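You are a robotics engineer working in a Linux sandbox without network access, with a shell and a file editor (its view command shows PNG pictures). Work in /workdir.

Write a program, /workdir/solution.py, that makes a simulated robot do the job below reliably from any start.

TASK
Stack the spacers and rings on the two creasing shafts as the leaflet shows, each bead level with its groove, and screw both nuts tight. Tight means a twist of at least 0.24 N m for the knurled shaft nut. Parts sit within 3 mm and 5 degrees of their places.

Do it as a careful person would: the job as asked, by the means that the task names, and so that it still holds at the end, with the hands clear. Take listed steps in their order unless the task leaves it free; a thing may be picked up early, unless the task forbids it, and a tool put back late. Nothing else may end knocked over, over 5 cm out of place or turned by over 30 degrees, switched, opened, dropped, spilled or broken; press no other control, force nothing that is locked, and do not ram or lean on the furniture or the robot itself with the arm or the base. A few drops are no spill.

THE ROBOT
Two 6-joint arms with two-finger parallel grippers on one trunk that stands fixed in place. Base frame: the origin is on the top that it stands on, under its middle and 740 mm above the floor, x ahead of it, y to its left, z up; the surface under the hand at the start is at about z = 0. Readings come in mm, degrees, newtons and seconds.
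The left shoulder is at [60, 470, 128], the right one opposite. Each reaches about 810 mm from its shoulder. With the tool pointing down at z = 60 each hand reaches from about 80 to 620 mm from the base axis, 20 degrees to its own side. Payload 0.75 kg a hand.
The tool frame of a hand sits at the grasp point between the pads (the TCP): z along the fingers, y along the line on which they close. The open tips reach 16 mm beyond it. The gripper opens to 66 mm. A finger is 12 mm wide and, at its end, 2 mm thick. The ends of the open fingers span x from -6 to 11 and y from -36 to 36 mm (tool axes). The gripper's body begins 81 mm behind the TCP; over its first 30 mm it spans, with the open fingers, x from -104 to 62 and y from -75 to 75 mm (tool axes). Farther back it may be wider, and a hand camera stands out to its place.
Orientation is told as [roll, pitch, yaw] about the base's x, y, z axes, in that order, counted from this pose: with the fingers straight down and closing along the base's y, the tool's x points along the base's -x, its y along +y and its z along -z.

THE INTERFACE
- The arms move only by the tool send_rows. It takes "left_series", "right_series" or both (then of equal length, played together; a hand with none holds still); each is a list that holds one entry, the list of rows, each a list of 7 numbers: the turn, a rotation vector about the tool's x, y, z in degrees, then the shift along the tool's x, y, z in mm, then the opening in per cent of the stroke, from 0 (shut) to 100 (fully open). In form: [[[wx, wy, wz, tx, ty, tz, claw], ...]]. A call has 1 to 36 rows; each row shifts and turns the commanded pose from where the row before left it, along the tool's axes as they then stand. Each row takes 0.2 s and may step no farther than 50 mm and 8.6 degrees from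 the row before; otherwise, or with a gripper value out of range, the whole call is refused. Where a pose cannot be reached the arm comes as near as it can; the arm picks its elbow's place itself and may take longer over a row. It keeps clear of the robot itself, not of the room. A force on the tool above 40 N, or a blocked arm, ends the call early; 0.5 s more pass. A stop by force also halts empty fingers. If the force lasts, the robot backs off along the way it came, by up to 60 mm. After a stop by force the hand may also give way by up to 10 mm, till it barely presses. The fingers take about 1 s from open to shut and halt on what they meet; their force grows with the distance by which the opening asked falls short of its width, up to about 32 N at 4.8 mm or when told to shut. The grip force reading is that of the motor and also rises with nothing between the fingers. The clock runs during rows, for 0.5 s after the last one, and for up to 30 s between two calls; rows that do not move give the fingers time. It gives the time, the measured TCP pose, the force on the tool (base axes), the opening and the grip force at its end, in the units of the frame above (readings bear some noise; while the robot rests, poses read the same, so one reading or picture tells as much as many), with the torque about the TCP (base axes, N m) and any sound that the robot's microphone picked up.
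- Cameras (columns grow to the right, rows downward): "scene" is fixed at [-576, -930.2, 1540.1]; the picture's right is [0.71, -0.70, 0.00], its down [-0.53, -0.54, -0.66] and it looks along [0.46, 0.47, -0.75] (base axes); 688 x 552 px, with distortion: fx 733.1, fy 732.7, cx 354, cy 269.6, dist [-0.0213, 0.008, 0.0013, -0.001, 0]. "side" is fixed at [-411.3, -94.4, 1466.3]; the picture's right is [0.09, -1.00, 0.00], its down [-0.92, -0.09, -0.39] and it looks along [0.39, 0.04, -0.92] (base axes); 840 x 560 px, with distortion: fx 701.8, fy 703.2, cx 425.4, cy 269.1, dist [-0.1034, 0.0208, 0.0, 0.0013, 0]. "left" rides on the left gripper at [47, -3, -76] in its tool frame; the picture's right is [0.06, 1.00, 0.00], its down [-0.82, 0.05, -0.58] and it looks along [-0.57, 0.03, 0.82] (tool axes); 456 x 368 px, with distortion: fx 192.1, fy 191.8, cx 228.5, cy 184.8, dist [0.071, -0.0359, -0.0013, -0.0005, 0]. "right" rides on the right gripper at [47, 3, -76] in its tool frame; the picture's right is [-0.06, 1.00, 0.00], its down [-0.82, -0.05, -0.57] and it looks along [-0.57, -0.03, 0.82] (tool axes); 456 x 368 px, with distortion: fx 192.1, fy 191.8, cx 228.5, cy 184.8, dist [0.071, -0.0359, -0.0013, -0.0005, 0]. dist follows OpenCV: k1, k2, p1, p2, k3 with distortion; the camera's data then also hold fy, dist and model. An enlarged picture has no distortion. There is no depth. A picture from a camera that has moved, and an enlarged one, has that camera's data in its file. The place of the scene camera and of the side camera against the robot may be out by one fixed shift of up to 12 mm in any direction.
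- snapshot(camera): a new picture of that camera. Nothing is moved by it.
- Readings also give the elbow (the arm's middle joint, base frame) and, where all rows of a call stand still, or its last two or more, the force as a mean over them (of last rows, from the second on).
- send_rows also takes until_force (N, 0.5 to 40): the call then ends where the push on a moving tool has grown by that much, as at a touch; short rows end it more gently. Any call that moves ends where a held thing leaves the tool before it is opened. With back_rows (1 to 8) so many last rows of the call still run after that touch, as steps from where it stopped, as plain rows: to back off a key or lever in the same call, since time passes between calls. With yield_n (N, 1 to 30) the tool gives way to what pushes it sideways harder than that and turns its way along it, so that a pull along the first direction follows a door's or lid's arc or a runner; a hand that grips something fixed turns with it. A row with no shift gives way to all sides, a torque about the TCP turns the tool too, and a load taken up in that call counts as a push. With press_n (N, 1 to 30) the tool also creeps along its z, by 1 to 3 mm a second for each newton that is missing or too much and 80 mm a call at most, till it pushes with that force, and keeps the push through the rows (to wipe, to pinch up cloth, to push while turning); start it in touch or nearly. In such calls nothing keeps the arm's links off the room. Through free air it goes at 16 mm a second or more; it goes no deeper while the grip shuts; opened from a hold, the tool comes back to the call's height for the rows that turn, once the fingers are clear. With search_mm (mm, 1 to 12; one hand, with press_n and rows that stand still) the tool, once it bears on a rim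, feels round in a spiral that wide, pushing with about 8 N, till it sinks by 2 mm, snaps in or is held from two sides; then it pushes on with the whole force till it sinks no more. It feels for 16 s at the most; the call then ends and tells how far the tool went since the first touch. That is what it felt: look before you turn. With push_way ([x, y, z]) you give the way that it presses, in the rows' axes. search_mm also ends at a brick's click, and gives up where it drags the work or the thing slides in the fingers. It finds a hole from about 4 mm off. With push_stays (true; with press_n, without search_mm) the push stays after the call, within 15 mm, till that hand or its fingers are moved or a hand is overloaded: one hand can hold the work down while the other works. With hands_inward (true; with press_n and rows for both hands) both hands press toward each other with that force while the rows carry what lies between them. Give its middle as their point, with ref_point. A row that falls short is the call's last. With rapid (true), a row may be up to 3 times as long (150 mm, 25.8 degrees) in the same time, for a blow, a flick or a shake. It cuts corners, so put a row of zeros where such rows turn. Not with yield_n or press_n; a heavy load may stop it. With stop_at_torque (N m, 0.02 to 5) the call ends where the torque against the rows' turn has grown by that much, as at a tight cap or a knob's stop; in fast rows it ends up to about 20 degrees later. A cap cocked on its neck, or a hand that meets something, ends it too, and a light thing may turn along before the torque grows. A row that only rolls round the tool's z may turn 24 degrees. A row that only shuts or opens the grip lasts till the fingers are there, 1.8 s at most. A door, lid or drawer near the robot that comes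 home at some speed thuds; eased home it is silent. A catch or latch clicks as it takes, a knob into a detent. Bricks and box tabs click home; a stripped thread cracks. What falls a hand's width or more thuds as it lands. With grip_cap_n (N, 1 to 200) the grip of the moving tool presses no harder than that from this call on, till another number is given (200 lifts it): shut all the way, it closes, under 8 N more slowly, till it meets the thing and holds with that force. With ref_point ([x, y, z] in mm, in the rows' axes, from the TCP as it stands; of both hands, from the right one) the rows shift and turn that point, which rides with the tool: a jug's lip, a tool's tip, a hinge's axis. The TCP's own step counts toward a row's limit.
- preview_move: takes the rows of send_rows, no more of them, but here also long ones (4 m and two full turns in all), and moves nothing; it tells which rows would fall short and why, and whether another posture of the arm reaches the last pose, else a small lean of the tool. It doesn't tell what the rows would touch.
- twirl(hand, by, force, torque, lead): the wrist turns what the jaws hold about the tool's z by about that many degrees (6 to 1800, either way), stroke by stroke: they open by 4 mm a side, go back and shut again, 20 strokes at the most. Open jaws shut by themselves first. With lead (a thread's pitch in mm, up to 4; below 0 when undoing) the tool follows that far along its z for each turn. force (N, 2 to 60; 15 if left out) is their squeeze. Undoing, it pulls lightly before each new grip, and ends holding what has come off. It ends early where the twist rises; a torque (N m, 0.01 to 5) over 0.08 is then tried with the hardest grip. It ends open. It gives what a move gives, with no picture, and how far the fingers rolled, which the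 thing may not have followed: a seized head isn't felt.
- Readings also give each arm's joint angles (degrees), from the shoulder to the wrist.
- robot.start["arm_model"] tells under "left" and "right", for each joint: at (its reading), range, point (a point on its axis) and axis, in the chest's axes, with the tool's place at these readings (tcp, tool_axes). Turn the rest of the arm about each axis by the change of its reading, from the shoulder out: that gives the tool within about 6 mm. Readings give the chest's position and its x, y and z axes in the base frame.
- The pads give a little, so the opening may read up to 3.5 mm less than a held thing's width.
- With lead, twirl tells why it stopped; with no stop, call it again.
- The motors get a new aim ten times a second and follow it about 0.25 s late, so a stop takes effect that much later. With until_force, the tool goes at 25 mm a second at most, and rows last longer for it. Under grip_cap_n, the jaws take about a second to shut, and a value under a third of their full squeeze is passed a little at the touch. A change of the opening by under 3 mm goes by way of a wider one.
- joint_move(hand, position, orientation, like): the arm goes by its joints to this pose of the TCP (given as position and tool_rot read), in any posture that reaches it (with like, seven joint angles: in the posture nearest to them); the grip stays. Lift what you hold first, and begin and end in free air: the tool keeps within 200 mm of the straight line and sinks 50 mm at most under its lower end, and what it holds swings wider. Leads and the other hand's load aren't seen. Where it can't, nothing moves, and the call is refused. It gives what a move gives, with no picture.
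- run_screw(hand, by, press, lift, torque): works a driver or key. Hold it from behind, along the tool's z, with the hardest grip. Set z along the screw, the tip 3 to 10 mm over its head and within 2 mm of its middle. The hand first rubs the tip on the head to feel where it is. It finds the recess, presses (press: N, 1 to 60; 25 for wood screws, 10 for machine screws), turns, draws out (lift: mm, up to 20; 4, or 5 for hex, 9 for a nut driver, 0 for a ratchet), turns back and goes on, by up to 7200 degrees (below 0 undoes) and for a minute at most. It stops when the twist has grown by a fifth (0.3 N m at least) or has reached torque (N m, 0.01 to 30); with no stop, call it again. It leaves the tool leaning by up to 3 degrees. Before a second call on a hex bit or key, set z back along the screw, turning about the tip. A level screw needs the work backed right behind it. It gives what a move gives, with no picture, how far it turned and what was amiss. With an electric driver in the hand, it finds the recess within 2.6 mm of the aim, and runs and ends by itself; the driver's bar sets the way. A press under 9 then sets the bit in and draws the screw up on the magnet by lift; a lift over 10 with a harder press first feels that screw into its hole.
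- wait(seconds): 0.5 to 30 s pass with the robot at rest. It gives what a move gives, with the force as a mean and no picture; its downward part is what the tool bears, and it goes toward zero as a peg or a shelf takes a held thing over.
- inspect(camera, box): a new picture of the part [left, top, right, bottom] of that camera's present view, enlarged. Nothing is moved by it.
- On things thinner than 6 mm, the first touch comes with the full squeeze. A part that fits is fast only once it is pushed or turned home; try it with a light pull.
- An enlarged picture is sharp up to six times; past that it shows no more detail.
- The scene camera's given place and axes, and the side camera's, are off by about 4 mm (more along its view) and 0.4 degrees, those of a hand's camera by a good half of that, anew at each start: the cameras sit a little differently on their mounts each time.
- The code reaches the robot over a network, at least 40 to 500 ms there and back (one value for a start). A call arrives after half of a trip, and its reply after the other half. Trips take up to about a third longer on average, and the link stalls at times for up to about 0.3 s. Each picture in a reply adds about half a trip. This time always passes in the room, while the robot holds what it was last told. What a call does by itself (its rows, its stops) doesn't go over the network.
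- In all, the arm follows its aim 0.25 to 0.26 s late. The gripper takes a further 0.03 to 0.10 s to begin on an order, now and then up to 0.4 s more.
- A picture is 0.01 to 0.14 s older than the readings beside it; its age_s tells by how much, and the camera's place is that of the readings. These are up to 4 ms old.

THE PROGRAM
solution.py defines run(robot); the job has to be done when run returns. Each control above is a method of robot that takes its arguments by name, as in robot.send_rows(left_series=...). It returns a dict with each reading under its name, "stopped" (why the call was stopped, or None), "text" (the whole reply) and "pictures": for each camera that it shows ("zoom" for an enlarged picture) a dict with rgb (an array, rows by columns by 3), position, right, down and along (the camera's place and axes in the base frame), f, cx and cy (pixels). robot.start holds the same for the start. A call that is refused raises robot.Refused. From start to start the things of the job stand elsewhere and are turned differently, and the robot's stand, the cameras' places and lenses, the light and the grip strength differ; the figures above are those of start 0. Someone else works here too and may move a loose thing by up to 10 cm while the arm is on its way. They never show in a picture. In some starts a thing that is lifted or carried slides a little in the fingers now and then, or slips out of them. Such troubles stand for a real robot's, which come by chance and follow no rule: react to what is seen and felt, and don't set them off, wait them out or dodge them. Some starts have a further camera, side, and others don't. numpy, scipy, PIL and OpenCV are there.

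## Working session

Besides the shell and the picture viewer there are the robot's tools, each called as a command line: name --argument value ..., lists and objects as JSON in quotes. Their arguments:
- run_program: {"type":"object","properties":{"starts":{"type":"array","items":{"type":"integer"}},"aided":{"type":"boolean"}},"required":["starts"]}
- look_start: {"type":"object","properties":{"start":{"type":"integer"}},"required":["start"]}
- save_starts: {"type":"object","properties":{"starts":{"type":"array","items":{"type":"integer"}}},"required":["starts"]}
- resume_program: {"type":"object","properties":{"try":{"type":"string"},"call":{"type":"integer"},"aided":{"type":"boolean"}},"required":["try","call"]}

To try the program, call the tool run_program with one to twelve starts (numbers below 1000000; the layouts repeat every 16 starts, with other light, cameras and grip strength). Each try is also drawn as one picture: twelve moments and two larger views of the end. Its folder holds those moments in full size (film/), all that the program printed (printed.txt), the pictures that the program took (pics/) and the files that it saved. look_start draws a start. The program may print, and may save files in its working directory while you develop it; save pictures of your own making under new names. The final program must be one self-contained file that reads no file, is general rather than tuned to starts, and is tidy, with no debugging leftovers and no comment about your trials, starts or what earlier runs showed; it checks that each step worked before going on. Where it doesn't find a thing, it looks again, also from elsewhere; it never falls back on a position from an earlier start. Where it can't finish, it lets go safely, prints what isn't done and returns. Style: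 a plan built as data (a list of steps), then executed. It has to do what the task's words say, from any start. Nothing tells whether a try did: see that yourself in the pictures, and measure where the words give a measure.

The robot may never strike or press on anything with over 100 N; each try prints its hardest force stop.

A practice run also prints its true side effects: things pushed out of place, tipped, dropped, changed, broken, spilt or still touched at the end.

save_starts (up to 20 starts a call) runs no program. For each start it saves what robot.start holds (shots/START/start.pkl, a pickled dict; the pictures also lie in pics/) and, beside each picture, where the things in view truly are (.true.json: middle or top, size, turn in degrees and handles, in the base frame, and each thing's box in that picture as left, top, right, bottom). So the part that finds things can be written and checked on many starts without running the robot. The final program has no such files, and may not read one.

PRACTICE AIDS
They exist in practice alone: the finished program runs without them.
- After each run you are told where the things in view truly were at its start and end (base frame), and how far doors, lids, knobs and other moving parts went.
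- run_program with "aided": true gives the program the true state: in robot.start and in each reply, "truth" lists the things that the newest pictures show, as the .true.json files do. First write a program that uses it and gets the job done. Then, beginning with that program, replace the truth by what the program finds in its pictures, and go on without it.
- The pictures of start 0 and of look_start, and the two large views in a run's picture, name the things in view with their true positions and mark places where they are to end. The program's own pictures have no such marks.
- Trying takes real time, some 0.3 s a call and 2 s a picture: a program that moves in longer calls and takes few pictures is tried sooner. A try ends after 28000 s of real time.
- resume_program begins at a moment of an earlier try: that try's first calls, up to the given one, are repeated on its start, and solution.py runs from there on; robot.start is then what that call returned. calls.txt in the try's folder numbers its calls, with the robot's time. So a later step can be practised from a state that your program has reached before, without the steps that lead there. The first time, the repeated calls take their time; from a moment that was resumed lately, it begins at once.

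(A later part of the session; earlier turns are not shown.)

run_program --starts '[35,36,37,38,39,40,41,42,43,44,46,47]'

```text
start 35: the program ran to its end; ended at 1017 s after 711 calls; force stops 0; side effects: none; picture: runs/033_start35/film.png
truly, at the start (base frame, mm): blue spacer middle [93.0, -106.0, 7.0], turned 107.0 degrees; brass bead ring middle [282.0, 118.0, 7.0], turned -143.0 degrees; silver spacer middle [235.0, 250.0, 21.0], turned -55.0 degrees; brass bead ring middle [75.0, 84.0, 7.0], turned -38.0 degrees; orange spacer middle [282.0, 21.0, 12.0], turned -41.0 degrees; red spacer middle [305.0, 256.0, 5.0], turned -87.0 degrees; black groove ring middle [365.0, -297.0, 11.0], turned 145.0 degrees; purple spacer middle [157.0, -150.0, 17.0], turned -140.0 degrees; black groove ring middle [273.0, -181.0, 11.0], turned 120.0 degrees; green spacer middle [238.0, -252.0, 10.0], turned -160.0 degrees; knurled shaft nut middle [100.0, 227.0, 8.0], turned 33.0 degrees; knurled shaft nut middle [33.0, -167.0, 8.0], turned -53.0 degrees; rubber feed roller middle [252.0, -635.0, 24.0], turned 180.0 degrees; roller rest middle [215.0, -635.0, 14.0], turned -90.0 degrees; brass glue roller middle [180.0, -641.0, 25.0], turned 180.0 degrees; glue trough middle [70.0, -645.0, 14.0], turned -90.0 degrees
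truly, at the end (base frame, mm): blue spacer middle [180.0, 70.0, 47.0], turned 127.0 degrees; brass bead ring middle [180.0, 70.0, 61.0], turned -160.0 degrees; silver spacer middle [180.0, 70.0, 89.0], turned -78.0 degrees; brass bead ring middle [180.0, 70.0, 117.0], turned -41.0 degrees; orange spacer middle [180.0, 70.0, 136.0], turned -54.0 degrees; red spacer middle [180.0, -40.0, 45.0], turned -174.0 degrees; black groove ring middle [180.0, -40.0, 117.0], turned -178.0 degrees; purple spacer middle [180.0, -40.0, 89.0], turned -113.0 degrees; black groove ring middle [180.0, -40.0, 61.0], turned 114.0 degrees; green spacer middle [180.0, -40.0, 138.0], turned 66.0 degrees; knurled shaft nut middle [180.0, 70.0, 155.0], turned -31.0 degrees; knurled shaft nut middle [180.0, -40.0, 155.0], turned -102.0 degrees; rubber feed roller middle [252.0, -635.0, 24.0], turned 180.0 degrees; roller rest middle [215.0, -635.0, 14.0], turned -90.0 degrees; brass glue roller middle [180.0, -641.0, 25.0], turned 180.0 degrees; leaflet middle [458.0, 117.0, 133.0], turned -84.0 degrees
Setback in 'put the black groove ring on the groove shaft': the black groove ring is not where it was
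Both shafts are stacked and both nuts are tight.

start 36: the program ran to its end; ended at 1265 s after 690 calls; force stops 0; side effects: none; picture: runs/033_start36/film.png
truly, at the start (base frame, mm): blue spacer middle [184.0, -189.0, 7.0], turned 2.0 degrees; brass bead ring middle [263.0, 150.0, 7.0], turned -78.0 degrees; silver spacer middle [25.0, 129.0, 21.0], turned -168.0 degrees; brass bead ring middle [292.0, 306.0, 7.0], turned -158.0 degrees; orange spacer middle [266.0, -41.0, 12.0], turned -100.0 degrees; red spacer middle [175.0, 185.0, 5.0], turned -54.0 degrees; black groove ring middle [268.0, 25.0, 11.0], turned 12.0 degrees; purple spacer middle [269.0, -150.0, 17.0], turned 134.0 degrees; black groove ring middle [375.0, -270.0, 11.0], turned -104.0 degrees; green spacer middle [168.0, -336.0, 10.0], turned -4.0 degrees; knurled shaft nut middle [275.0, 413.0, 8.0], turned 152.0 degrees; knurled shaft nut middle [98.0, -184.0, 8.0], turned -128.0 degrees; leaflet middle [435.0, 8.0, 133.0], turned -94.0 degrees; rubber feed roller middle [252.0, -635.0, 24.0], turned 180.0 degrees; roller rest middle [215.0, -635.0, 14.0], turned -90.0 degrees; brass glue roller middle [180.0, -641.0, 25.0], turned 180.0 degrees
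truly, at the end (base frame, mm): blue spacer middle [180.0, 70.0, 47.0], turned 32.0 degrees; brass bead ring middle [180.0, 70.0, 117.0], turned -144.0 degrees; silver spacer middle [180.0, 70.0, 89.0], turned -180.0 degrees; brass bead ring middle [180.0, 70.0, 61.0], turned 160.0 degrees; orange spacer middle [180.0, 70.0, 136.0], turned -167.0 degrees; red spacer middle [180.0, -40.0, 45.0], turned -82.0 degrees; black groove ring middle [180.0, -40.0, 117.0], turned 71.0 degrees; purple spacer middle [180.0, -40.0, 89.0], turned 147.0 degrees; black groove ring middle [180.0, -40.0, 61.0], turned -153.0 degrees; green spacer middle [180.0, -40.0, 138.0], turned -107.0 degrees; knurled shaft nut middle [180.0, 70.0, 155.0], turned 20.0 degrees; knurled shaft nut middle [180.0, -40.0, 155.0], turned -164.0 degrees; rubber feed roller middle [252.0, -635.0, 24.0], turned 180.0 degrees; roller rest middle [215.0, -635.0, 14.0], turned -90.0 degrees; brass glue roller middle [180.0, -641.0, 25.0], turned 180.0 degrees; glue trough middle [70.0, -645.0, 14.0], turned -90.0 degrees
Both shafts are stacked and both nuts are tight.

start 37: the program ran to its end; ended at 1290 s after 698 calls; force stops 0; side effects: none; picture: runs/033_start37/film.png
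truly, at the start (base frame, mm): blue spacer middle [360.0, -148.0, 7.0], turned -113.0 degrees; brass bead ring middle [106.0, 308.0, 7.0], turned -157.0 degrees; silver spacer middle [300.0, -35.0, 21.0], turned -111.0 degrees; brass bead ring middle [68.0, 92.0, 7.0], turned 87.0 degrees; orange spacer middle [211.0, 388.0, 12.0], turned 165.0 degrees; red spacer middle [296.0, 77.0, 5.0], turned 40.0 degrees; black groove ring middle [126.0, -162.0, 11.0], turned -28.0 degrees; purple spacer middle [-16.0, -98.0, 17.0], turned 130.0 degrees; black groove ring middle [275.0, -313.0, 11.0], turned -159.0 degrees; green spacer middle [274.0, -152.0, 10.0], turned -96.0 degrees; knurled shaft nut middle [218.0, 241.0, 8.0], turned 57.0 degrees; knurled shaft nut middle [103.0, -317.0, 8.0], turned -58.0 degrees; rubber feed roller middle [252.0, -635.0, 24.0], turned 180.0 degrees; roller rest middle [215.0, -635.0, 14.0], turned -90.0 degrees; brass glue roller middle [180.0, -641.0, 25.0], turned 180.0 degrees; glue trough middle [70.0, -645.0, 14.0], turned -90.0 degrees
truly, at the end (base frame, mm): blue spacer middle [180.0, 70.0, 47.0], turned -87.0 degrees; brass bead ring middle [180.0, 70.0, 117.0], turned 155.0 degrees; silver spacer middle [180.0, 70.0, 89.0], turned -114.0 degrees; brass bead ring middle [180.0, 70.0, 61.0], turned 100.0 degrees; orange spacer middle [180.0, 70.0, 136.0], turned 4.0 degrees; red spacer middle [180.0, -40.0, 45.0], turned -9.0 degrees; black groove ring middle [180.0, -40.0, 117.0], turned -73.0 degrees; purple spacer middle [180.0, -40.0, 89.0], turned 153.0 degrees; black groove ring middle [180.0, -40.0, 61.0], turned -128.0 degrees; green spacer middle [180.0, -40.0, 138.0], turned -93.0 degrees; knurled shaft nut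 middle [180.0, 70.0, 155.0], turned 22.0 degrees; knurled shaft nut middle [180.0, -40.0, 155.0], turned 145.0 degrees; rubber feed roller middle [252.0, -635.0, 24.0], turned 180.0 degrees; roller rest middle [215.0, -635.0, 14.0], turned -90.0 degrees; brass glue roller middle [180.0, -641.0, 25.0], turned 180.0 degrees; leaflet middle [443.0, 127.0, 133.0], turned -87.0 degrees
Both shafts are stacked and both nuts are tight.

start 38: the program ran to its end; ended at 1298 s after 752 calls; force stops 0; side effects: none; picture: runs/033_start38/film.png
truly, at the start (base frame, mm): blue spacer middle [60.0, -332.0, 7.0], turned -120.0 degrees; brass bead ring middle [74.0, 151.0, 7.0], turned 98.0 degrees; silver spacer middle [297.0, -22.0, 21.0], turned 171.0 degrees; brass bead ring middle [44.0, 263.0, 7.0], turned -174.0 degrees; orange spacer middle [263.0, 169.0, 12.0], turned 118.0 degrees; red spacer middle [205.0, 254.0, 5.0], turned 3.0 degrees; black groove ring middle [385.0, -249.0, 11.0], turned 75.0 degrees; purple spacer middle [307.0, -102.0, 17.0], turned 167.0 degrees; black groove ring middle [150.0, -208.0, 11.0], turned -108.0 degrees; green spacer middle [16.0, -261.0, 10.0], turned 112.0 degrees; knurled shaft nut middle [0.0, 154.0, 8.0], turned 50.0 degrees; knurled shaft nut middle [72.0, -161.0, 8.0], turned -57.0 degrees; rubber feed roller middle [252.0, -635.0, 24.0], turned 180.0 degrees; roller rest middle [215.0, -635.0, 14.0], turned -90.0 degrees; brass glue roller middle [180.0, -641.0, 25.0], turned 180.0 degrees; glue trough middle [70.0, -645.0, 14.0], turned -90.0 degrees
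truly, at the end (base frame, mm): blue spacer middle [180.0, 70.0, 47.0], turned 4.0 degrees; brass bead ring middle [180.0, 70.0, 117.0], turned 150.0 degrees; silver spacer middle [180.0, 70.0, 89.0], turned 155.0 degrees; brass bead ring middle [180.0, 70.0, 61.0], turned -154.0 degrees; orange spacer middle [180.0, 70.0, 136.0], turned 90.0 degrees; red spacer middle [180.0, -40.0, 45.0], turned -26.0 degrees; black groove ring middle [180.0, -40.0, 117.0], turned 108.0 degrees; purple spacer middle [180.0, -40.0, 89.0], turned 176.0 degrees; black groove ring middle [180.0, -40.0, 61.0], turned -110.0 degrees; green spacer middle [180.0, -40.0, 138.0], turned 77.0 degrees; knurled shaft nut middle [180.0, 70.0, 155.0], turned 74.0 degrees; knurled shaft nut middle [180.0, -40.0, 155.0], turned -147.0 degrees; rubber feed roller middle [252.0, -635.0, 24.0], turned 180.0 degrees; roller rest middle [215.0, -635.0, 14.0], turned -90.0 degrees; brass glue roller middle [180.0, -641.0, 25.0], turned 180.0 degrees
Both shafts are stacked and both nuts are tight.

start 39: the program ran to its end; ended at 1160 s after 717 calls; force stops 0; side effects: none; picture: runs/033_start39/film.png
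truly, at the start (base frame, mm): blue spacer middle [259.0, -303.0, 7.0], turned 152.0 degrees; brass bead ring middle [80.0, 159.0, 7.0], turned 152.0 degrees; silver spacer middle [290.0, -21.0, 21.0], turned -121.0 degrees; brass bead ring middle [347.0, 332.0, 7.0], turned -112.0 degrees; orange spacer middle [293.0, 85.0, 12.0], turned 159.0 degrees; red spacer middle [282.0, 232.0, 5.0], turned -19.0 degrees; black groove ring middle [114.0, -153.0, 11.0], turned 89.0 degrees; purple spacer middle [190.0, -184.0, 17.0], turned -6.0 degrees; black groove ring middle [69.0, -226.0, 11.0], turned -17.0 degrees; green spacer middle [9.0, -156.0, 10.0], turned 28.0 degrees; knurled shaft nut middle [171.0, 335.0, 8.0], turned -156.0 degrees; knurled shaft nut middle [267.0, -218.0, 8.0], turned 31.0 degrees; rubber feed roller middle [252.0, -635.0, 24.0], turned 180.0 degrees; roller rest middle [215.0, -635.0, 14.0], turned -90.0 degrees; brass glue roller middle [180.0, -641.0, 25.0], turned 180.0 degrees; glue trough middle [70.0, -645.0, 14.0], turned -90.0 degrees
truly, at the end (base frame, mm): blue spacer middle [180.0, 70.0, 47.0], turned -178.0 degrees; brass bead ring middle [180.0, 70.0, 117.0], turned 160.0 degrees; silver spacer middle [180.0, 70.0, 89.0], turned -141.0 degrees; brass bead ring middle [180.0, 70.0, 61.0], turned -176.0 degrees; orange spacer middle [180.0, 70.0, 136.0], turned 121.0 degrees; red spacer middle [180.0, -40.0, 45.0], turned -66.0 degrees; black groove ring middle [180.0, -40.0, 117.0], turned 64.0 degrees; purple spacer middle [180.0, -40.0, 89.0], turned -1.0 degrees; black groove ring middle [180.0, -40.0, 61.0], turned -31.0 degrees; green spacer middle [180.0, -40.0, 138.0], turned -34.0 degrees; knurled shaft nut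 middle [180.0, 70.0, 155.0], turned 110.0 degrees; knurled shaft nut middle [180.0, -40.0, 155.0], turned 47.0 degrees; rubber feed roller middle [252.0, -635.0, 24.0], turned 180.0 degrees; roller rest middle [215.0, -635.0, 14.0], turned -90.0 degrees; brass glue roller middle [180.0, -641.0, 25.0], turned 180.0 degrees
Setback in 'put the brass bead ring on the bead shaft': no brass bead ring is in sight
Both shafts are stacked and both nuts are tight.

start 40: the program ran to its end; ended at 1107 s after 693 calls; force stops 0; side effects: none; picture: runs/033_start40/film.png
truly, at the start (base frame, mm): blue spacer middle [217.0, -168.0, 7.0], turned -41.0 degrees; brass bead ring middle [187.0, 207.0, 7.0], turned 38.0 degrees; silver spacer middle [417.0, 266.0, 21.0], turned -16.0 degrees; brass bead ring middle [36.0, 306.0, 7.0], turned 106.0 degrees; orange spacer middle [159.0, 295.0, 12.0], turned -42.0 degrees; red spacer middle [19.0, 110.0, 5.0], turned 152.0 degrees; black groove ring middle [275.0, -383.0, 11.0], turned -21.0 degrees; purple spacer middle [293.0, 13.0, 17.0], turned -26.0 degrees; black groove ring middle [-25.0, -123.0, 11.0], turned 101.0 degrees; green spacer middle [124.0, -162.0, 10.0], turned 177.0 degrees; knurled shaft nut middle [276.0, 119.0, 8.0], turned 82.0 degrees; knurled shaft nut middle [156.0, -281.0, 8.0], turned 10.0 degrees; rubber feed roller middle [252.0, -635.0, 24.0], turned 180.0 degrees; roller rest middle [215.0, -635.0, 14.0], turned -90.0 degrees; brass glue roller middle [180.0, -641.0, 25.0], turned 180.0 degrees; glue trough middle [70.0, -645.0, 14.0], turned -90.0 degrees
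truly, at the end (base frame, mm): blue spacer middle [180.0, 70.0, 47.0], turned -61.0 degrees; brass bead ring middle [180.0, 70.0, 61.0], turned 27.0 degrees; silver spacer middle [180.0, 70.0, 89.0], turned 29.0 degrees; brass bead ring middle [180.0, 70.0, 117.0], turned 154.0 degrees; orange spacer middle [180.0, 70.0, 136.0], turned -60.0 degrees; red spacer middle [180.0, -40.0, 45.0], turned 171.0 degrees; black groove ring middle [180.0, -40.0, 61.0], turned 30.0 degrees; purple spacer middle [180.0, -40.0, 89.0], turned -19.0 degrees; black groove ring middle [180.0, -40.0, 117.0], turned 37.0 degrees; green spacer middle [180.0, -40.0, 138.0], turned 139.0 degrees; knurled shaft nut middle [180.0, 70.0, 155.0], turned 43.0 degrees; knurled shaft nut middle [180.0, -40.0, 155.0], turned 10.0 degrees; rubber feed roller middle [252.0, -635.0, 24.0], turned 180.0 degrees; roller rest middle [215.0, -635.0, 14.0], turned -90.0 degrees; brass glue roller middle [180.0, -641.0, 25.0], turned 180.0 degrees; glue trough middle [70.0, -645.0, 14.0], turned -90.0 degrees
Setback in 'put the blue spacer on the bead shaft': the blue spacer is not where it was
Both shafts are stacked and both nuts are tight.

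start 41: the program ran to its end; ended at 1057 s after 684 calls; force stops 0; side effects: none; picture: runs/033_start41/film.png
truly, at the start (base frame, mm): blue spacer middle [115.0, -132.0, 7.0], turned 167.0 degrees; brass bead ring middle [249.0, -11.0, 7.0], turned 51.0 degrees; silver spacer middle [63.0, 287.0, 21.0], turned 74.0 degrees; brass bead ring middle [59.0, 152.0, 7.0], turned 70.0 degrees; orange spacer middle [271.0, 333.0, 12.0], turned -6.0 degrees; red spacer middle [-8.0, 296.0, 5.0], turned 36.0 degrees; black groove ring middle [371.0, -201.0, 11.0], turned -49.0 degrees; purple spacer middle [197.0, -143.0, 17.0], turned 170.0 degrees; black groove ring middle [232.0, -278.0, 11.0], turned 103.0 degrees; green spacer middle [90.0, 2.0, 10.0], turned -177.0 degrees; knurled shaft nut middle [155.0, 187.0, 8.0], turned -37.0 degrees; knurled shaft nut middle [126.0, -204.0, 8.0], turned 136.0 degrees; leaflet middle [459.0, 95.0, 133.0], turned -86.0 degrees; rubber feed roller middle [252.0, -635.0, 24.0], turned 180.0 degrees; roller rest middle [215.0, -635.0, 14.0], turned -90.0 degrees; brass glue roller middle [180.0, -641.0, 25.0], turned 180.0 degrees
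truly, at the end (base frame, mm): blue spacer middle [180.0, 70.0, 47.0], turned 160.0 degrees; brass bead ring middle [180.0, 70.0, 117.0], turned -31.0 degrees; silver spacer middle [180.0, 70.0, 89.0], turned 90.0 degrees; brass bead ring middle [180.0, 70.0, 61.0], turned 86.0 degrees; orange spacer middle [180.0, 70.0, 136.0], turned -52.0 degrees; red spacer middle [180.0, -40.0, 45.0], turned -53.0 degrees; black groove ring middle [180.0, -40.0, 117.0], turned 5.0 degrees; purple spacer middle [180.0, -40.0, 89.0], turned 176.0 degrees; black groove ring middle [180.0, -40.0, 61.0], turned 125.0 degrees; green spacer middle [180.0, -40.0, 138.0], turned 102.0 degrees; knurled shaft nut middle [180.0, 70.0, 155.0], turned -81.0 degrees; knurled shaft nut middle [180.0, -40.0, 155.0], turned 117.0 degrees; rubber feed roller middle [252.0, -635.0, 24.0], turned 180.0 degrees; roller rest middle [215.0, -635.0, 14.0], turned -90.0 degrees; brass glue roller middle [180.0, -641.0, 25.0], turned 180.0 degrees; glue trough middle [70.0, -645.0, 14.0], turned -90.0 degrees
Both shafts are stacked and both nuts are tight.

start 42: the program ran to its end; ended at 1279 s after 685 calls; force stops 0; side effects: none; picture: runs/033_start42/film.png
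truly, at the start (base frame, mm): blue spacer middle [202.0, -302.0, 7.0], turned -2.0 degrees; brass bead ring middle [257.0, 26.0, 7.0], turned 11.0 degrees; silver spacer middle [-9.0, 304.0, 21.0], turned 59.0 degrees; brass bead ring middle [316.0, 374.0, 7.0], turned -137.0 degrees; orange spacer middle [191.0, 228.0, 12.0], turned 75.0 degrees; red spacer middle [72.0, 69.0, 5.0], turned 40.0 degrees; black groove ring middle [268.0, -120.0, 11.0], turned 10.0 degrees; purple spacer middle [322.0, -315.0, 17.0], turned -59.0 degrees; black groove ring middle [30.0, -94.0, 11.0], turned 142.0 degrees; green spacer middle [115.0, -257.0, 10.0], turned 65.0 degrees; knurled shaft nut middle [60.0, 280.0, 8.0], turned 110.0 degrees; knurled shaft nut middle [93.0, -322.0, 8.0], turned -149.0 degrees; rubber feed roller middle [252.0, -635.0, 24.0], turned 180.0 degrees; roller rest middle [215.0, -635.0, 14.0], turned -90.0 degrees; brass glue roller middle [180.0, -641.0, 25.0], turned 180.0 degrees; glue trough middle [70.0, -645.0, 14.0], turned -90.0 degrees
truly, at the end (base frame, mm): blue spacer middle [180.0, 70.0, 47.0], turned 97.0 degrees; brass bead ring middle [180.0, 70.0, 117.0], turned -74.0 degrees; silver spacer middle [180.0, 70.0, 89.0], turned 94.0 degrees; brass bead ring middle [180.0, 70.0, 61.0], turned 168.0 degrees; orange spacer middle [180.0, 70.0, 136.0], turned 59.0 degrees; red spacer middle [180.0, -40.0, 45.0], turned 61.0 degrees; black groove ring middle [180.0, -40.0, 61.0], turned 36.0 degrees; purple spacer middle [180.0, -40.0, 89.0], turned -6.0 degrees; black groove ring middle [180.0, -40.0, 117.0], turned 132.0 degrees; green spacer middle [180.0, -40.0, 138.0], turned 56.0 degrees; knurled shaft nut middle [180.0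, 70.0, 155.0], turned -160.0 degrees; knurled shaft nut middle [180.0, -40.0, 155.0], turned 62.0 degrees; rubber feed roller middle [252.0, -635.0, 24.0], turned 180.0 degrees; roller rest middle [215.0, -635.0, 14.0], turned -90.0 degrees; brass glue roller middle [180.0, -641.0, 25.0], turned 180.0 degrees; glue trough middle [70.0, -645.0, 14.0], turned -90.0 degrees
Setback in 'put the red spacer on the groove shaft': the red spacer is not where it was
Both shafts are stacked and both nuts are tight.

start 43: the program ran to its end; ended at 1154 s after 701 calls; force stops 0; side effects: none; picture: runs/033_start43/film.png
truly, at the start (base frame, mm): blue spacer middle [222.0, -257.0, 7.0], turned 20.0 degrees; brass bead ring middle [119.0, 260.0, 7.0], turned -113.0 degrees; silver spacer middle [286.0, 288.0, 21.0], turned 48.0 degrees; brass bead ring middle [70.0, 165.0, 7.0], turned 81.0 degrees; orange spacer middle [290.0, 85.0, 12.0], turned -78.0 degrees; red spacer middle [269.0, 361.0, 5.0], turned -41.0 degrees; black groove ring middle [102.0, -121.0, 11.0], turned 62.0 degrees; purple spacer middle [199.0, -182.0, 17.0], turned 67.0 degrees; black groove ring middle [143.0, -348.0, 11.0], turned 27.0 degrees; green spacer middle [259.0, -102.0, 10.0], turned -115.0 degrees; knurled shaft nut middle [257.0, 214.0, 8.0], turned -145.0 degrees; knurled shaft nut middle [-3.0, -159.0, 8.0], turned -142.0 degrees; rubber feed roller middle [252.0, -635.0, 24.0], turned 180.0 degrees; roller rest middle [215.0, -635.0, 14.0], turned -90.0 degrees; brass glue roller middle [180.0, -641.0, 25.0], turned 180.0 degrees; glue trough middle [70.0, -645.0, 14.0], turned -90.0 degrees
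truly, at the end (base frame, mm): blue spacer middle [180.0, 70.0, 47.0], turned 63.0 degrees; brass bead ring middle [180.0, 70.0, 61.0], turned -153.0 degrees; silver spacer middle [180.0, 70.0, 89.0], turned 8.0 degrees; brass bead ring middle [180.0, 70.0, 117.0], turned 84.0 degrees; orange spacer middle [180.0, 70.0, 136.0], turned -59.0 degrees; red spacer middle [180.0, -40.0, 45.0], turned -96.0 degrees; black groove ring middle [180.0, -40.0, 61.0], turned 125.0 degrees; purple spacer middle [180.0, -40.0, 89.0], turned 78.0 degrees; black groove ring middle [180.0, -40.0, 117.0], turned -22.0 degrees; green spacer middle [180.0, -40.0, 138.0], turned -47.0 degrees; knurled shaft nut middle [180.0, 70.0, 155.0], turned 178.0 degrees; knurled shaft nut middle [180.0, -40.0, 155.0], turned 165.0 degrees; rubber feed roller middle [252.0, -635.0, 24.0], turned 180.0 degrees; roller rest middle [215.0, -635.0, 14.0], turned -90.0 degrees; brass glue roller middle [180.0, -641.0, 25.0], turned 180.0 degrees
Setback in 'put the brass bead ring on the bead shaft': the brass bead ring is not where it was
Both shafts are stacked and both nuts are tight.

start 44: the program ran to its end; ended at 985 s after 667 calls; force stops 0; side effects: none; picture: runs/033_start44/film.png
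truly, at the start (base frame, mm): blue spacer middle [249.0, -138.0, 7.0], turned -129.0 degrees; brass bead ring middle [319.0, 277.0, 7.0], turned 15.0 degrees; silver spacer middle [251.0, 15.0, 21.0], turned -135.0 degrees; brass bead ring middle [194.0, 273.0, 7.0], turned -74.0 degrees; orange spacer middle [24.0, 150.0, 12.0], turned -61.0 degrees; red spacer middle [106.0, -52.0, 5.0], turned -68.0 degrees; black groove ring middle [233.0, -242.0, 11.0], turned 121.0 degrees; purple spacer middle [371.0, -257.0, 17.0], turned 103.0 degrees; black groove ring middle [91.0, -324.0, 11.0], turned 38.0 degrees; green spacer middle [173.0, -151.0, 10.0], turned 123.0 degrees; knurled shaft nut middle [306.0, 181.0, 8.0], turned -78.0 degrees; knurled shaft nut middle [13.0, -96.0, 8.0], turned 72.0 degrees; leaflet middle [455.0, 12.0, 133.0], turned -94.0 degrees; rubber feed roller middle [252.0, -635.0, 24.0], turned 180.0 degrees; roller rest middle [215.0, -635.0, 14.0], turned -90.0 degrees; brass glue roller middle [180.0, -641.0, 25.0], turned 180.0 degrees
truly, at the end (base frame, mm): blue spacer middle [180.0, 70.0, 47.0], turned -145.0 degrees; brass bead ring middle [180.0, 70.0, 117.0], turned 6.0 degrees; silver spacer middle [180.0, 70.0, 89.0], turned -146.0 degrees; brass bead ring middle [180.0, 70.0, 61.0], turned -91.0 degrees; orange spacer middle [180.0, 70.0, 136.0], turned -79.0 degrees; red spacer middle [180.0, -40.0, 45.0], turned -52.0 degrees; black groove ring middle [180.0, -40.0, 61.0], turned 142.0 degrees; purple spacer middle [180.0, -40.0, 89.0], turned 66.0 degrees; black groove ring middle [180.0, -40.0, 117.0], turned -25.0 degrees; green spacer middle [180.0, -40.0, 138.0], turned 154.0 degrees; knurled shaft nut middle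 [180.0, 70.0, 155.0], turned -158.0 degrees; knurled shaft nut middle [180.0, -40.0, 155.0], turned 52.0 degrees; rubber feed roller middle [252.0, -635.0, 24.0], turned 180.0 degrees; roller rest middle [215.0, -635.0, 14.0], turned -90.0 degrees; brass glue roller middle [180.0, -641.0, 25.0], turned 180.0 degrees
Both shafts are stacked and both nuts are tight.

start 46: the program ran to its end; ended at 1194 s after 695 calls; force stops 0; side effects: none; picture: runs/033_start46/film.png
truly, at the start (base frame, mm): blue spacer middle [215.0, -16.0, 7.0], turned 16.0 degrees; brass bead ring middle [13.0, 127.0, 7.0], turned 168.0 degrees; silver spacer middle [219.0, 73.0, 21.0], turned -175.0 degrees; brass bead ring middle [126.0, 175.0, 7.0], turned 115.0 degrees; orange spacer middle [163.0, 298.0, 12.0], turned 82.0 degrees; red spacer middle [-38.0, 271.0, 5.0], turned 91.0 degrees; black groove ring middle [236.0, -327.0, 11.0], turned 45.0 degrees; purple spacer middle [56.0, -256.0, 17.0], turned 0.0 degrees; black groove ring middle [15.0, -333.0, 11.0], turned 159.0 degrees; green spacer middle [236.0, -150.0, 10.0], turned 169.0 degrees; knurled shaft nut middle [77.0, 318.0, 8.0], turned -61.0 degrees; knurled shaft nut middle [-5.0, -168.0, 8.0], turned -77.0 degrees; leaflet middle [414.0, 55.0, 133.0], turned -103.0 degrees
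truly, at the end (base frame, mm): blue spacer middle [130.0, 20.0, 47.0], turned 86.0 degrees; brass bead ring middle [130.0, 20.0, 117.0], turned -133.0 degrees; silver spacer middle [130.0, 20.0, 89.0], turned -176.0 degrees; brass bead ring middle [130.0, 20.0, 61.0], turned 111.0 degrees; orange spacer middle [130.0, 20.0, 136.0], turned 55.0 degrees; red spacer middle [130.0, -90.0, 45.0], turned -173.0 degrees; black groove ring middle [130.0, -90.0, 61.0], turned 79.0 degrees; purple spacer middle [130.0, -90.0, 89.0], turned -19.0 degrees; black groove ring middle [130.0, -90.0, 117.0], turned 103.0 degrees; green spacer middle [130.0, -90.0, 138.0], turned -168.0 degrees; knurled shaft nut middle [130.0, -90.0, 155.0], turned -16.0 degrees; knurled shaft nut middle [130.0, 20.0, 155.0], turned -110.0 degrees; rubber feed roller middle [202.0, -685.0, 24.0], turned -180.0 degrees; roller rest middle [165.0, -685.0, 14.0], turned -90.0 degrees; brass glue roller middle [130.0, -690.0, 25.0], turned -180.0 degrees
Both shafts are stacked and both nuts are tight.

start 47: the program ran to its end; ended at 1057 s after 721 calls; force stops 0; side effects: none; picture: runs/033_start47/film.png
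truly, at the start (base frame, mm): blue spacer middle [247.0, -154.0, 7.0], turned -84.0 degrees; brass bead ring middle [5.0, 317.0, 7.0], turned 60.0 degrees; silver spacer middle [237.0, 181.0, 21.0], turned 93.0 degrees; brass bead ring middle [292.0, 256.0, 7.0], turned 12.0 degrees; orange spacer middle [235.0, 334.0, 12.0], turned 10.0 degrees; red spacer middle [28.0, 171.0, 5.0], turned 153.0 degrees; black groove ring middle [250.0, 66.0, 11.0], turned 17.0 degrees; purple spacer middle [98.0, -137.0, 17.0], turned -50.0 degrees; black groove ring middle [140.0, -328.0, 11.0], turned 36.0 degrees; green spacer middle [112.0, -236.0, 10.0], turned -147.0 degrees; knurled shaft nut middle [159.0, 336.0, 8.0], turned 136.0 degrees; knurled shaft nut middle [272.0, -23.0, 8.0], turned -138.0 degrees; leaflet middle [416.0, -74.0, 133.0], turned -92.0 degrees; rubber feed roller middle [252.0, -635.0, 24.0], turned 180.0 degrees; roller rest middle [215.0, -635.0, 14.0], turned -90.0 degrees; brass glue roller middle [180.0, -641.0, 25.0], turned 180.0 degrees
truly, at the end (base frame, mm): blue spacer middle [180.0, 70.0, 47.0], turned -67.0 degrees; brass bead ring middle [180.0, 70.0, 117.0], turned 58.0 degrees; silver spacer middle [180.0, 70.0, 89.0], turned 76.0 degrees; brass bead ring middle [180.0, 70.0, 61.0], turned -21.0 degrees; orange spacer middle [180.0, 70.0, 136.0], turned -34.0 degrees; red spacer middle [180.0, -40.0, 45.0], turned -157.0 degrees; black groove ring middle [180.0, -40.0, 117.0], turned 80.0 degrees; purple spacer middle [180.0, -40.0, 89.0], turned -66.0 degrees; black groove ring middle [180.0, -40.0, 61.0], turned 23.0 degrees; green spacer middle [180.0, -40.0, 138.0], turned -160.0 degrees; knurled shaft nut middle [180.0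, 70.0, 155.0], turned 138.0 degrees; knurled shaft nut middle [180.0, -40.0, 155.0], turned -131.0 degrees; rubber feed roller middle [252.0, -635.0, 24.0], turned 180.0 degrees; roller rest middle [215.0, -635.0, 14.0], turned -90.0 degrees; brass glue roller middle [180.0, -641.0, 25.0], turned 180.0 degrees
Setback in 'put the orange spacer on the bead shaft': the orange spacer is not in the fingers
Both shafts are stacked and both nuts are tight.
```

```bash
cd /workdir; ls; cat build.sh; wc -l src/*.py; python3 dev/stat.py 33 | head -100
```

```text
__pycache__
build.sh
dev
exp
pics
runs
shots
solution.py
src
src_ctx4
src_ctx6
start0
#!/bin/bash
# usage: build.sh [main file]
cd /workdir; cat src/[a-y]_*.py ${1:-src/z_main.py} > solution.py; python3 -m py_compile solution.py && wc -l solution.py
   90 src/a_geom.py
  298 src/b_vision.py
  237 src/c_things.py
  296 src/d_arm.py
  257 src/e_room.py
  199 src/f_job.py
  388 src/g_fit.py
   50 src/z_main.py
 1815 total
033_start35 wide_ 0.75#5-,0.76/0.79 | sight 0.58#141-,0.62/0.69 | exami 0.04#62bla,0.6/0.76 z-2..2 | check 0.41#41red,0.56/0.7 | level 0.35#43red,0.36/0.79 z-6..1 | grip_ 0.5#151knu,0.51/0.61 | twist ['0.64', '0.64'] Fz 19.0 feel 0 relay 0
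      201 TROUBLE the black groove ring is not where it was
033_start36 wide_ 0.64#2-,0.73/0.79 | sight 0.58#154-,0.62/0.72 | exami 0.62#148knu,0.64/0.78 z-3..2 | check 0.55#98bla,0.58/0.73 | level 0.7#167knu,0.73/0.83 z-1..1 | grip_ 0.47#164knu,0.51/0.57 | twist ['0.53'] Fz 7.7 feel 0 relay 0
      685     TEXT 1251.6 right hand out of reach, approached as far as the arm can: row 1 (row 1: the arm can't take that pose from this posture; short by 0.0 mm and 3.0 degr
033_start37 wide_ 0.7#13-,0.72/0.82 | sight 0.57#154-,0.61/0.7 | exami 0.6#147knu,0.62/0.78 z-3..2 | check 0.59#127knu,0.6/0.75 | level 0.73#133knu,0.73/0.82 z0..1 | grip_ 0.45#164knu,0.47/0.58 | twist ['0.62', '0.42'] Fz 8.1 feel 0 relay 0
033_start38 wide_ 0.75#11-,0.76/0.82 | sight 0.62#156-,0.63/0.72 | exami 0.61#126knu,0.64/0.81 z-3..3 | check 0.55#131knu,0.57/0.8 | level 0.72#172knu,0.73/0.85 z-0..1 | grip_ 0.48#144knu,0.49/0.59 | twist ['0.34', '0.52'] Fz 8.7 feel 0 relay 0
033_start39 wide_ 0.7#10-,0.71/0.8 | sight 0.62#159-,0.62/0.7 | exami 0.56#110bra,0.57/0.78 z-1..2 | check 0.55#155knu,0.55/0.73 | level 0.71#160knu,0.71/0.81 z-0..1 | grip_ 0.48#170knu,0.5/0.59 | twist ['0.63', '0.62'] Fz 12.9 feel 0 relay 0
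      316 TROUBLE no brass bead ring is in sight
033_start40 wide_ 0.71#10-,0.76/0.82 | sight 0.61#105-,0.62/0.73 | exami 0.06#26blu,0.63/0.8 z-2..2 | check 0.6#131knu,0.6/0.75 | level 0.71#136knu,0.74/0.84 z-0..2 | grip_ 0.53#167knu,0.54/0.63 | twist ['0.55', '0.63'] Fz 6.3 feel 0 relay 0
       58 TROUBLE the blue spacer is not where it was
033_start41 wide_ 0.68#10-,0.71/0.82 | sight 0.57#154-,0.59/0.71 | exami 0.63#86bra,0.69/0.8 z-2..2 | check 0.56#127knu,0.62/0.78 | level 0.72#133knu,0.73/0.83 z0..2 | grip_ 0.48#164knu,0.51/0.6 | twist ['0.61', '0.62'] Fz 9.9 feel 0 relay 0
033_start42 wide_ 0.75#11-,0.77/0.8 | sight 0.61#72-,0.61/0.7 | exami 0.09#36red,0.61/0.82 z-3..2 | check 0.55#90bra,0.6/0.74 | level 0.7#172knu,0.71/0.82 z0..1 | grip_ 0.5#146knu,0.51/0.6 | twist ['0.52', '0.55'] Fz 10.4 feel 0 relay 0
      104 TROUBLE the red spacer is not where it was
033_start43 wide_ 0.64#2-,0.72/0.8 | sight 0.59#157-,0.61/0.71 | exami 0.02#45bra,0.61/0.78 z-2..2 | check 0.56#129knu,0.56/0.77 | level 0.72#170knu,0.73/0.85 z-1..1 | grip_ 0.48#145knu,0.5/0.61 | twist ['0.66', '0.6'] Fz 11.2 feel 0 relay 0
      139 TROUBLE the brass bead ring is not where it was
033_start44 wide_ 0.74#11-,0.77/0.79 | sight 0.6#132-,0.62/0.69 | exami 0.64#46bra,0.65/0.81 z-3..3 | check 0.56#47bra,0.57/0.74 | level 0.7#113ora,0.7/0.82 z-0..1 | grip_ 0.44#143knu,0.49/0.59 | twist ['0.56', '0.58'] Fz 14.0 feel 0 relay 0
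033_start46 wide_ 0.61#2-,0.74/0.82 | sight 0.59#99-,0.62/0.71 | exami 0.62#147knu,0.65/0.82 z-2..2 | check 0.61#131knu,0.63/0.79 | level 0.71#168knu,0.74/0.86 z-0..1 | grip_ 0.47#163knu,0.49/0.61 | twist ['0.62', '0.85'] Fz 9.4 feel 0 relay 0
033_start47 wide_ 0.7#10-,0.76/0.82 | sight 0.62#157-,0.63/0.73 | exami 0.63#151knu,0.67/0.78 z-1..2 | check 0.47#91bra,0.52/0.73 | level 0.68#172knu,0.74/0.84 z-0..1 | grip_ 0.5#167knu,0.51/0.63 | twist ['0.55', '0.15'] Fz 14.4 feel 0 relay 0
      382 TROUBLE the orange spacer is not in the fingers
```

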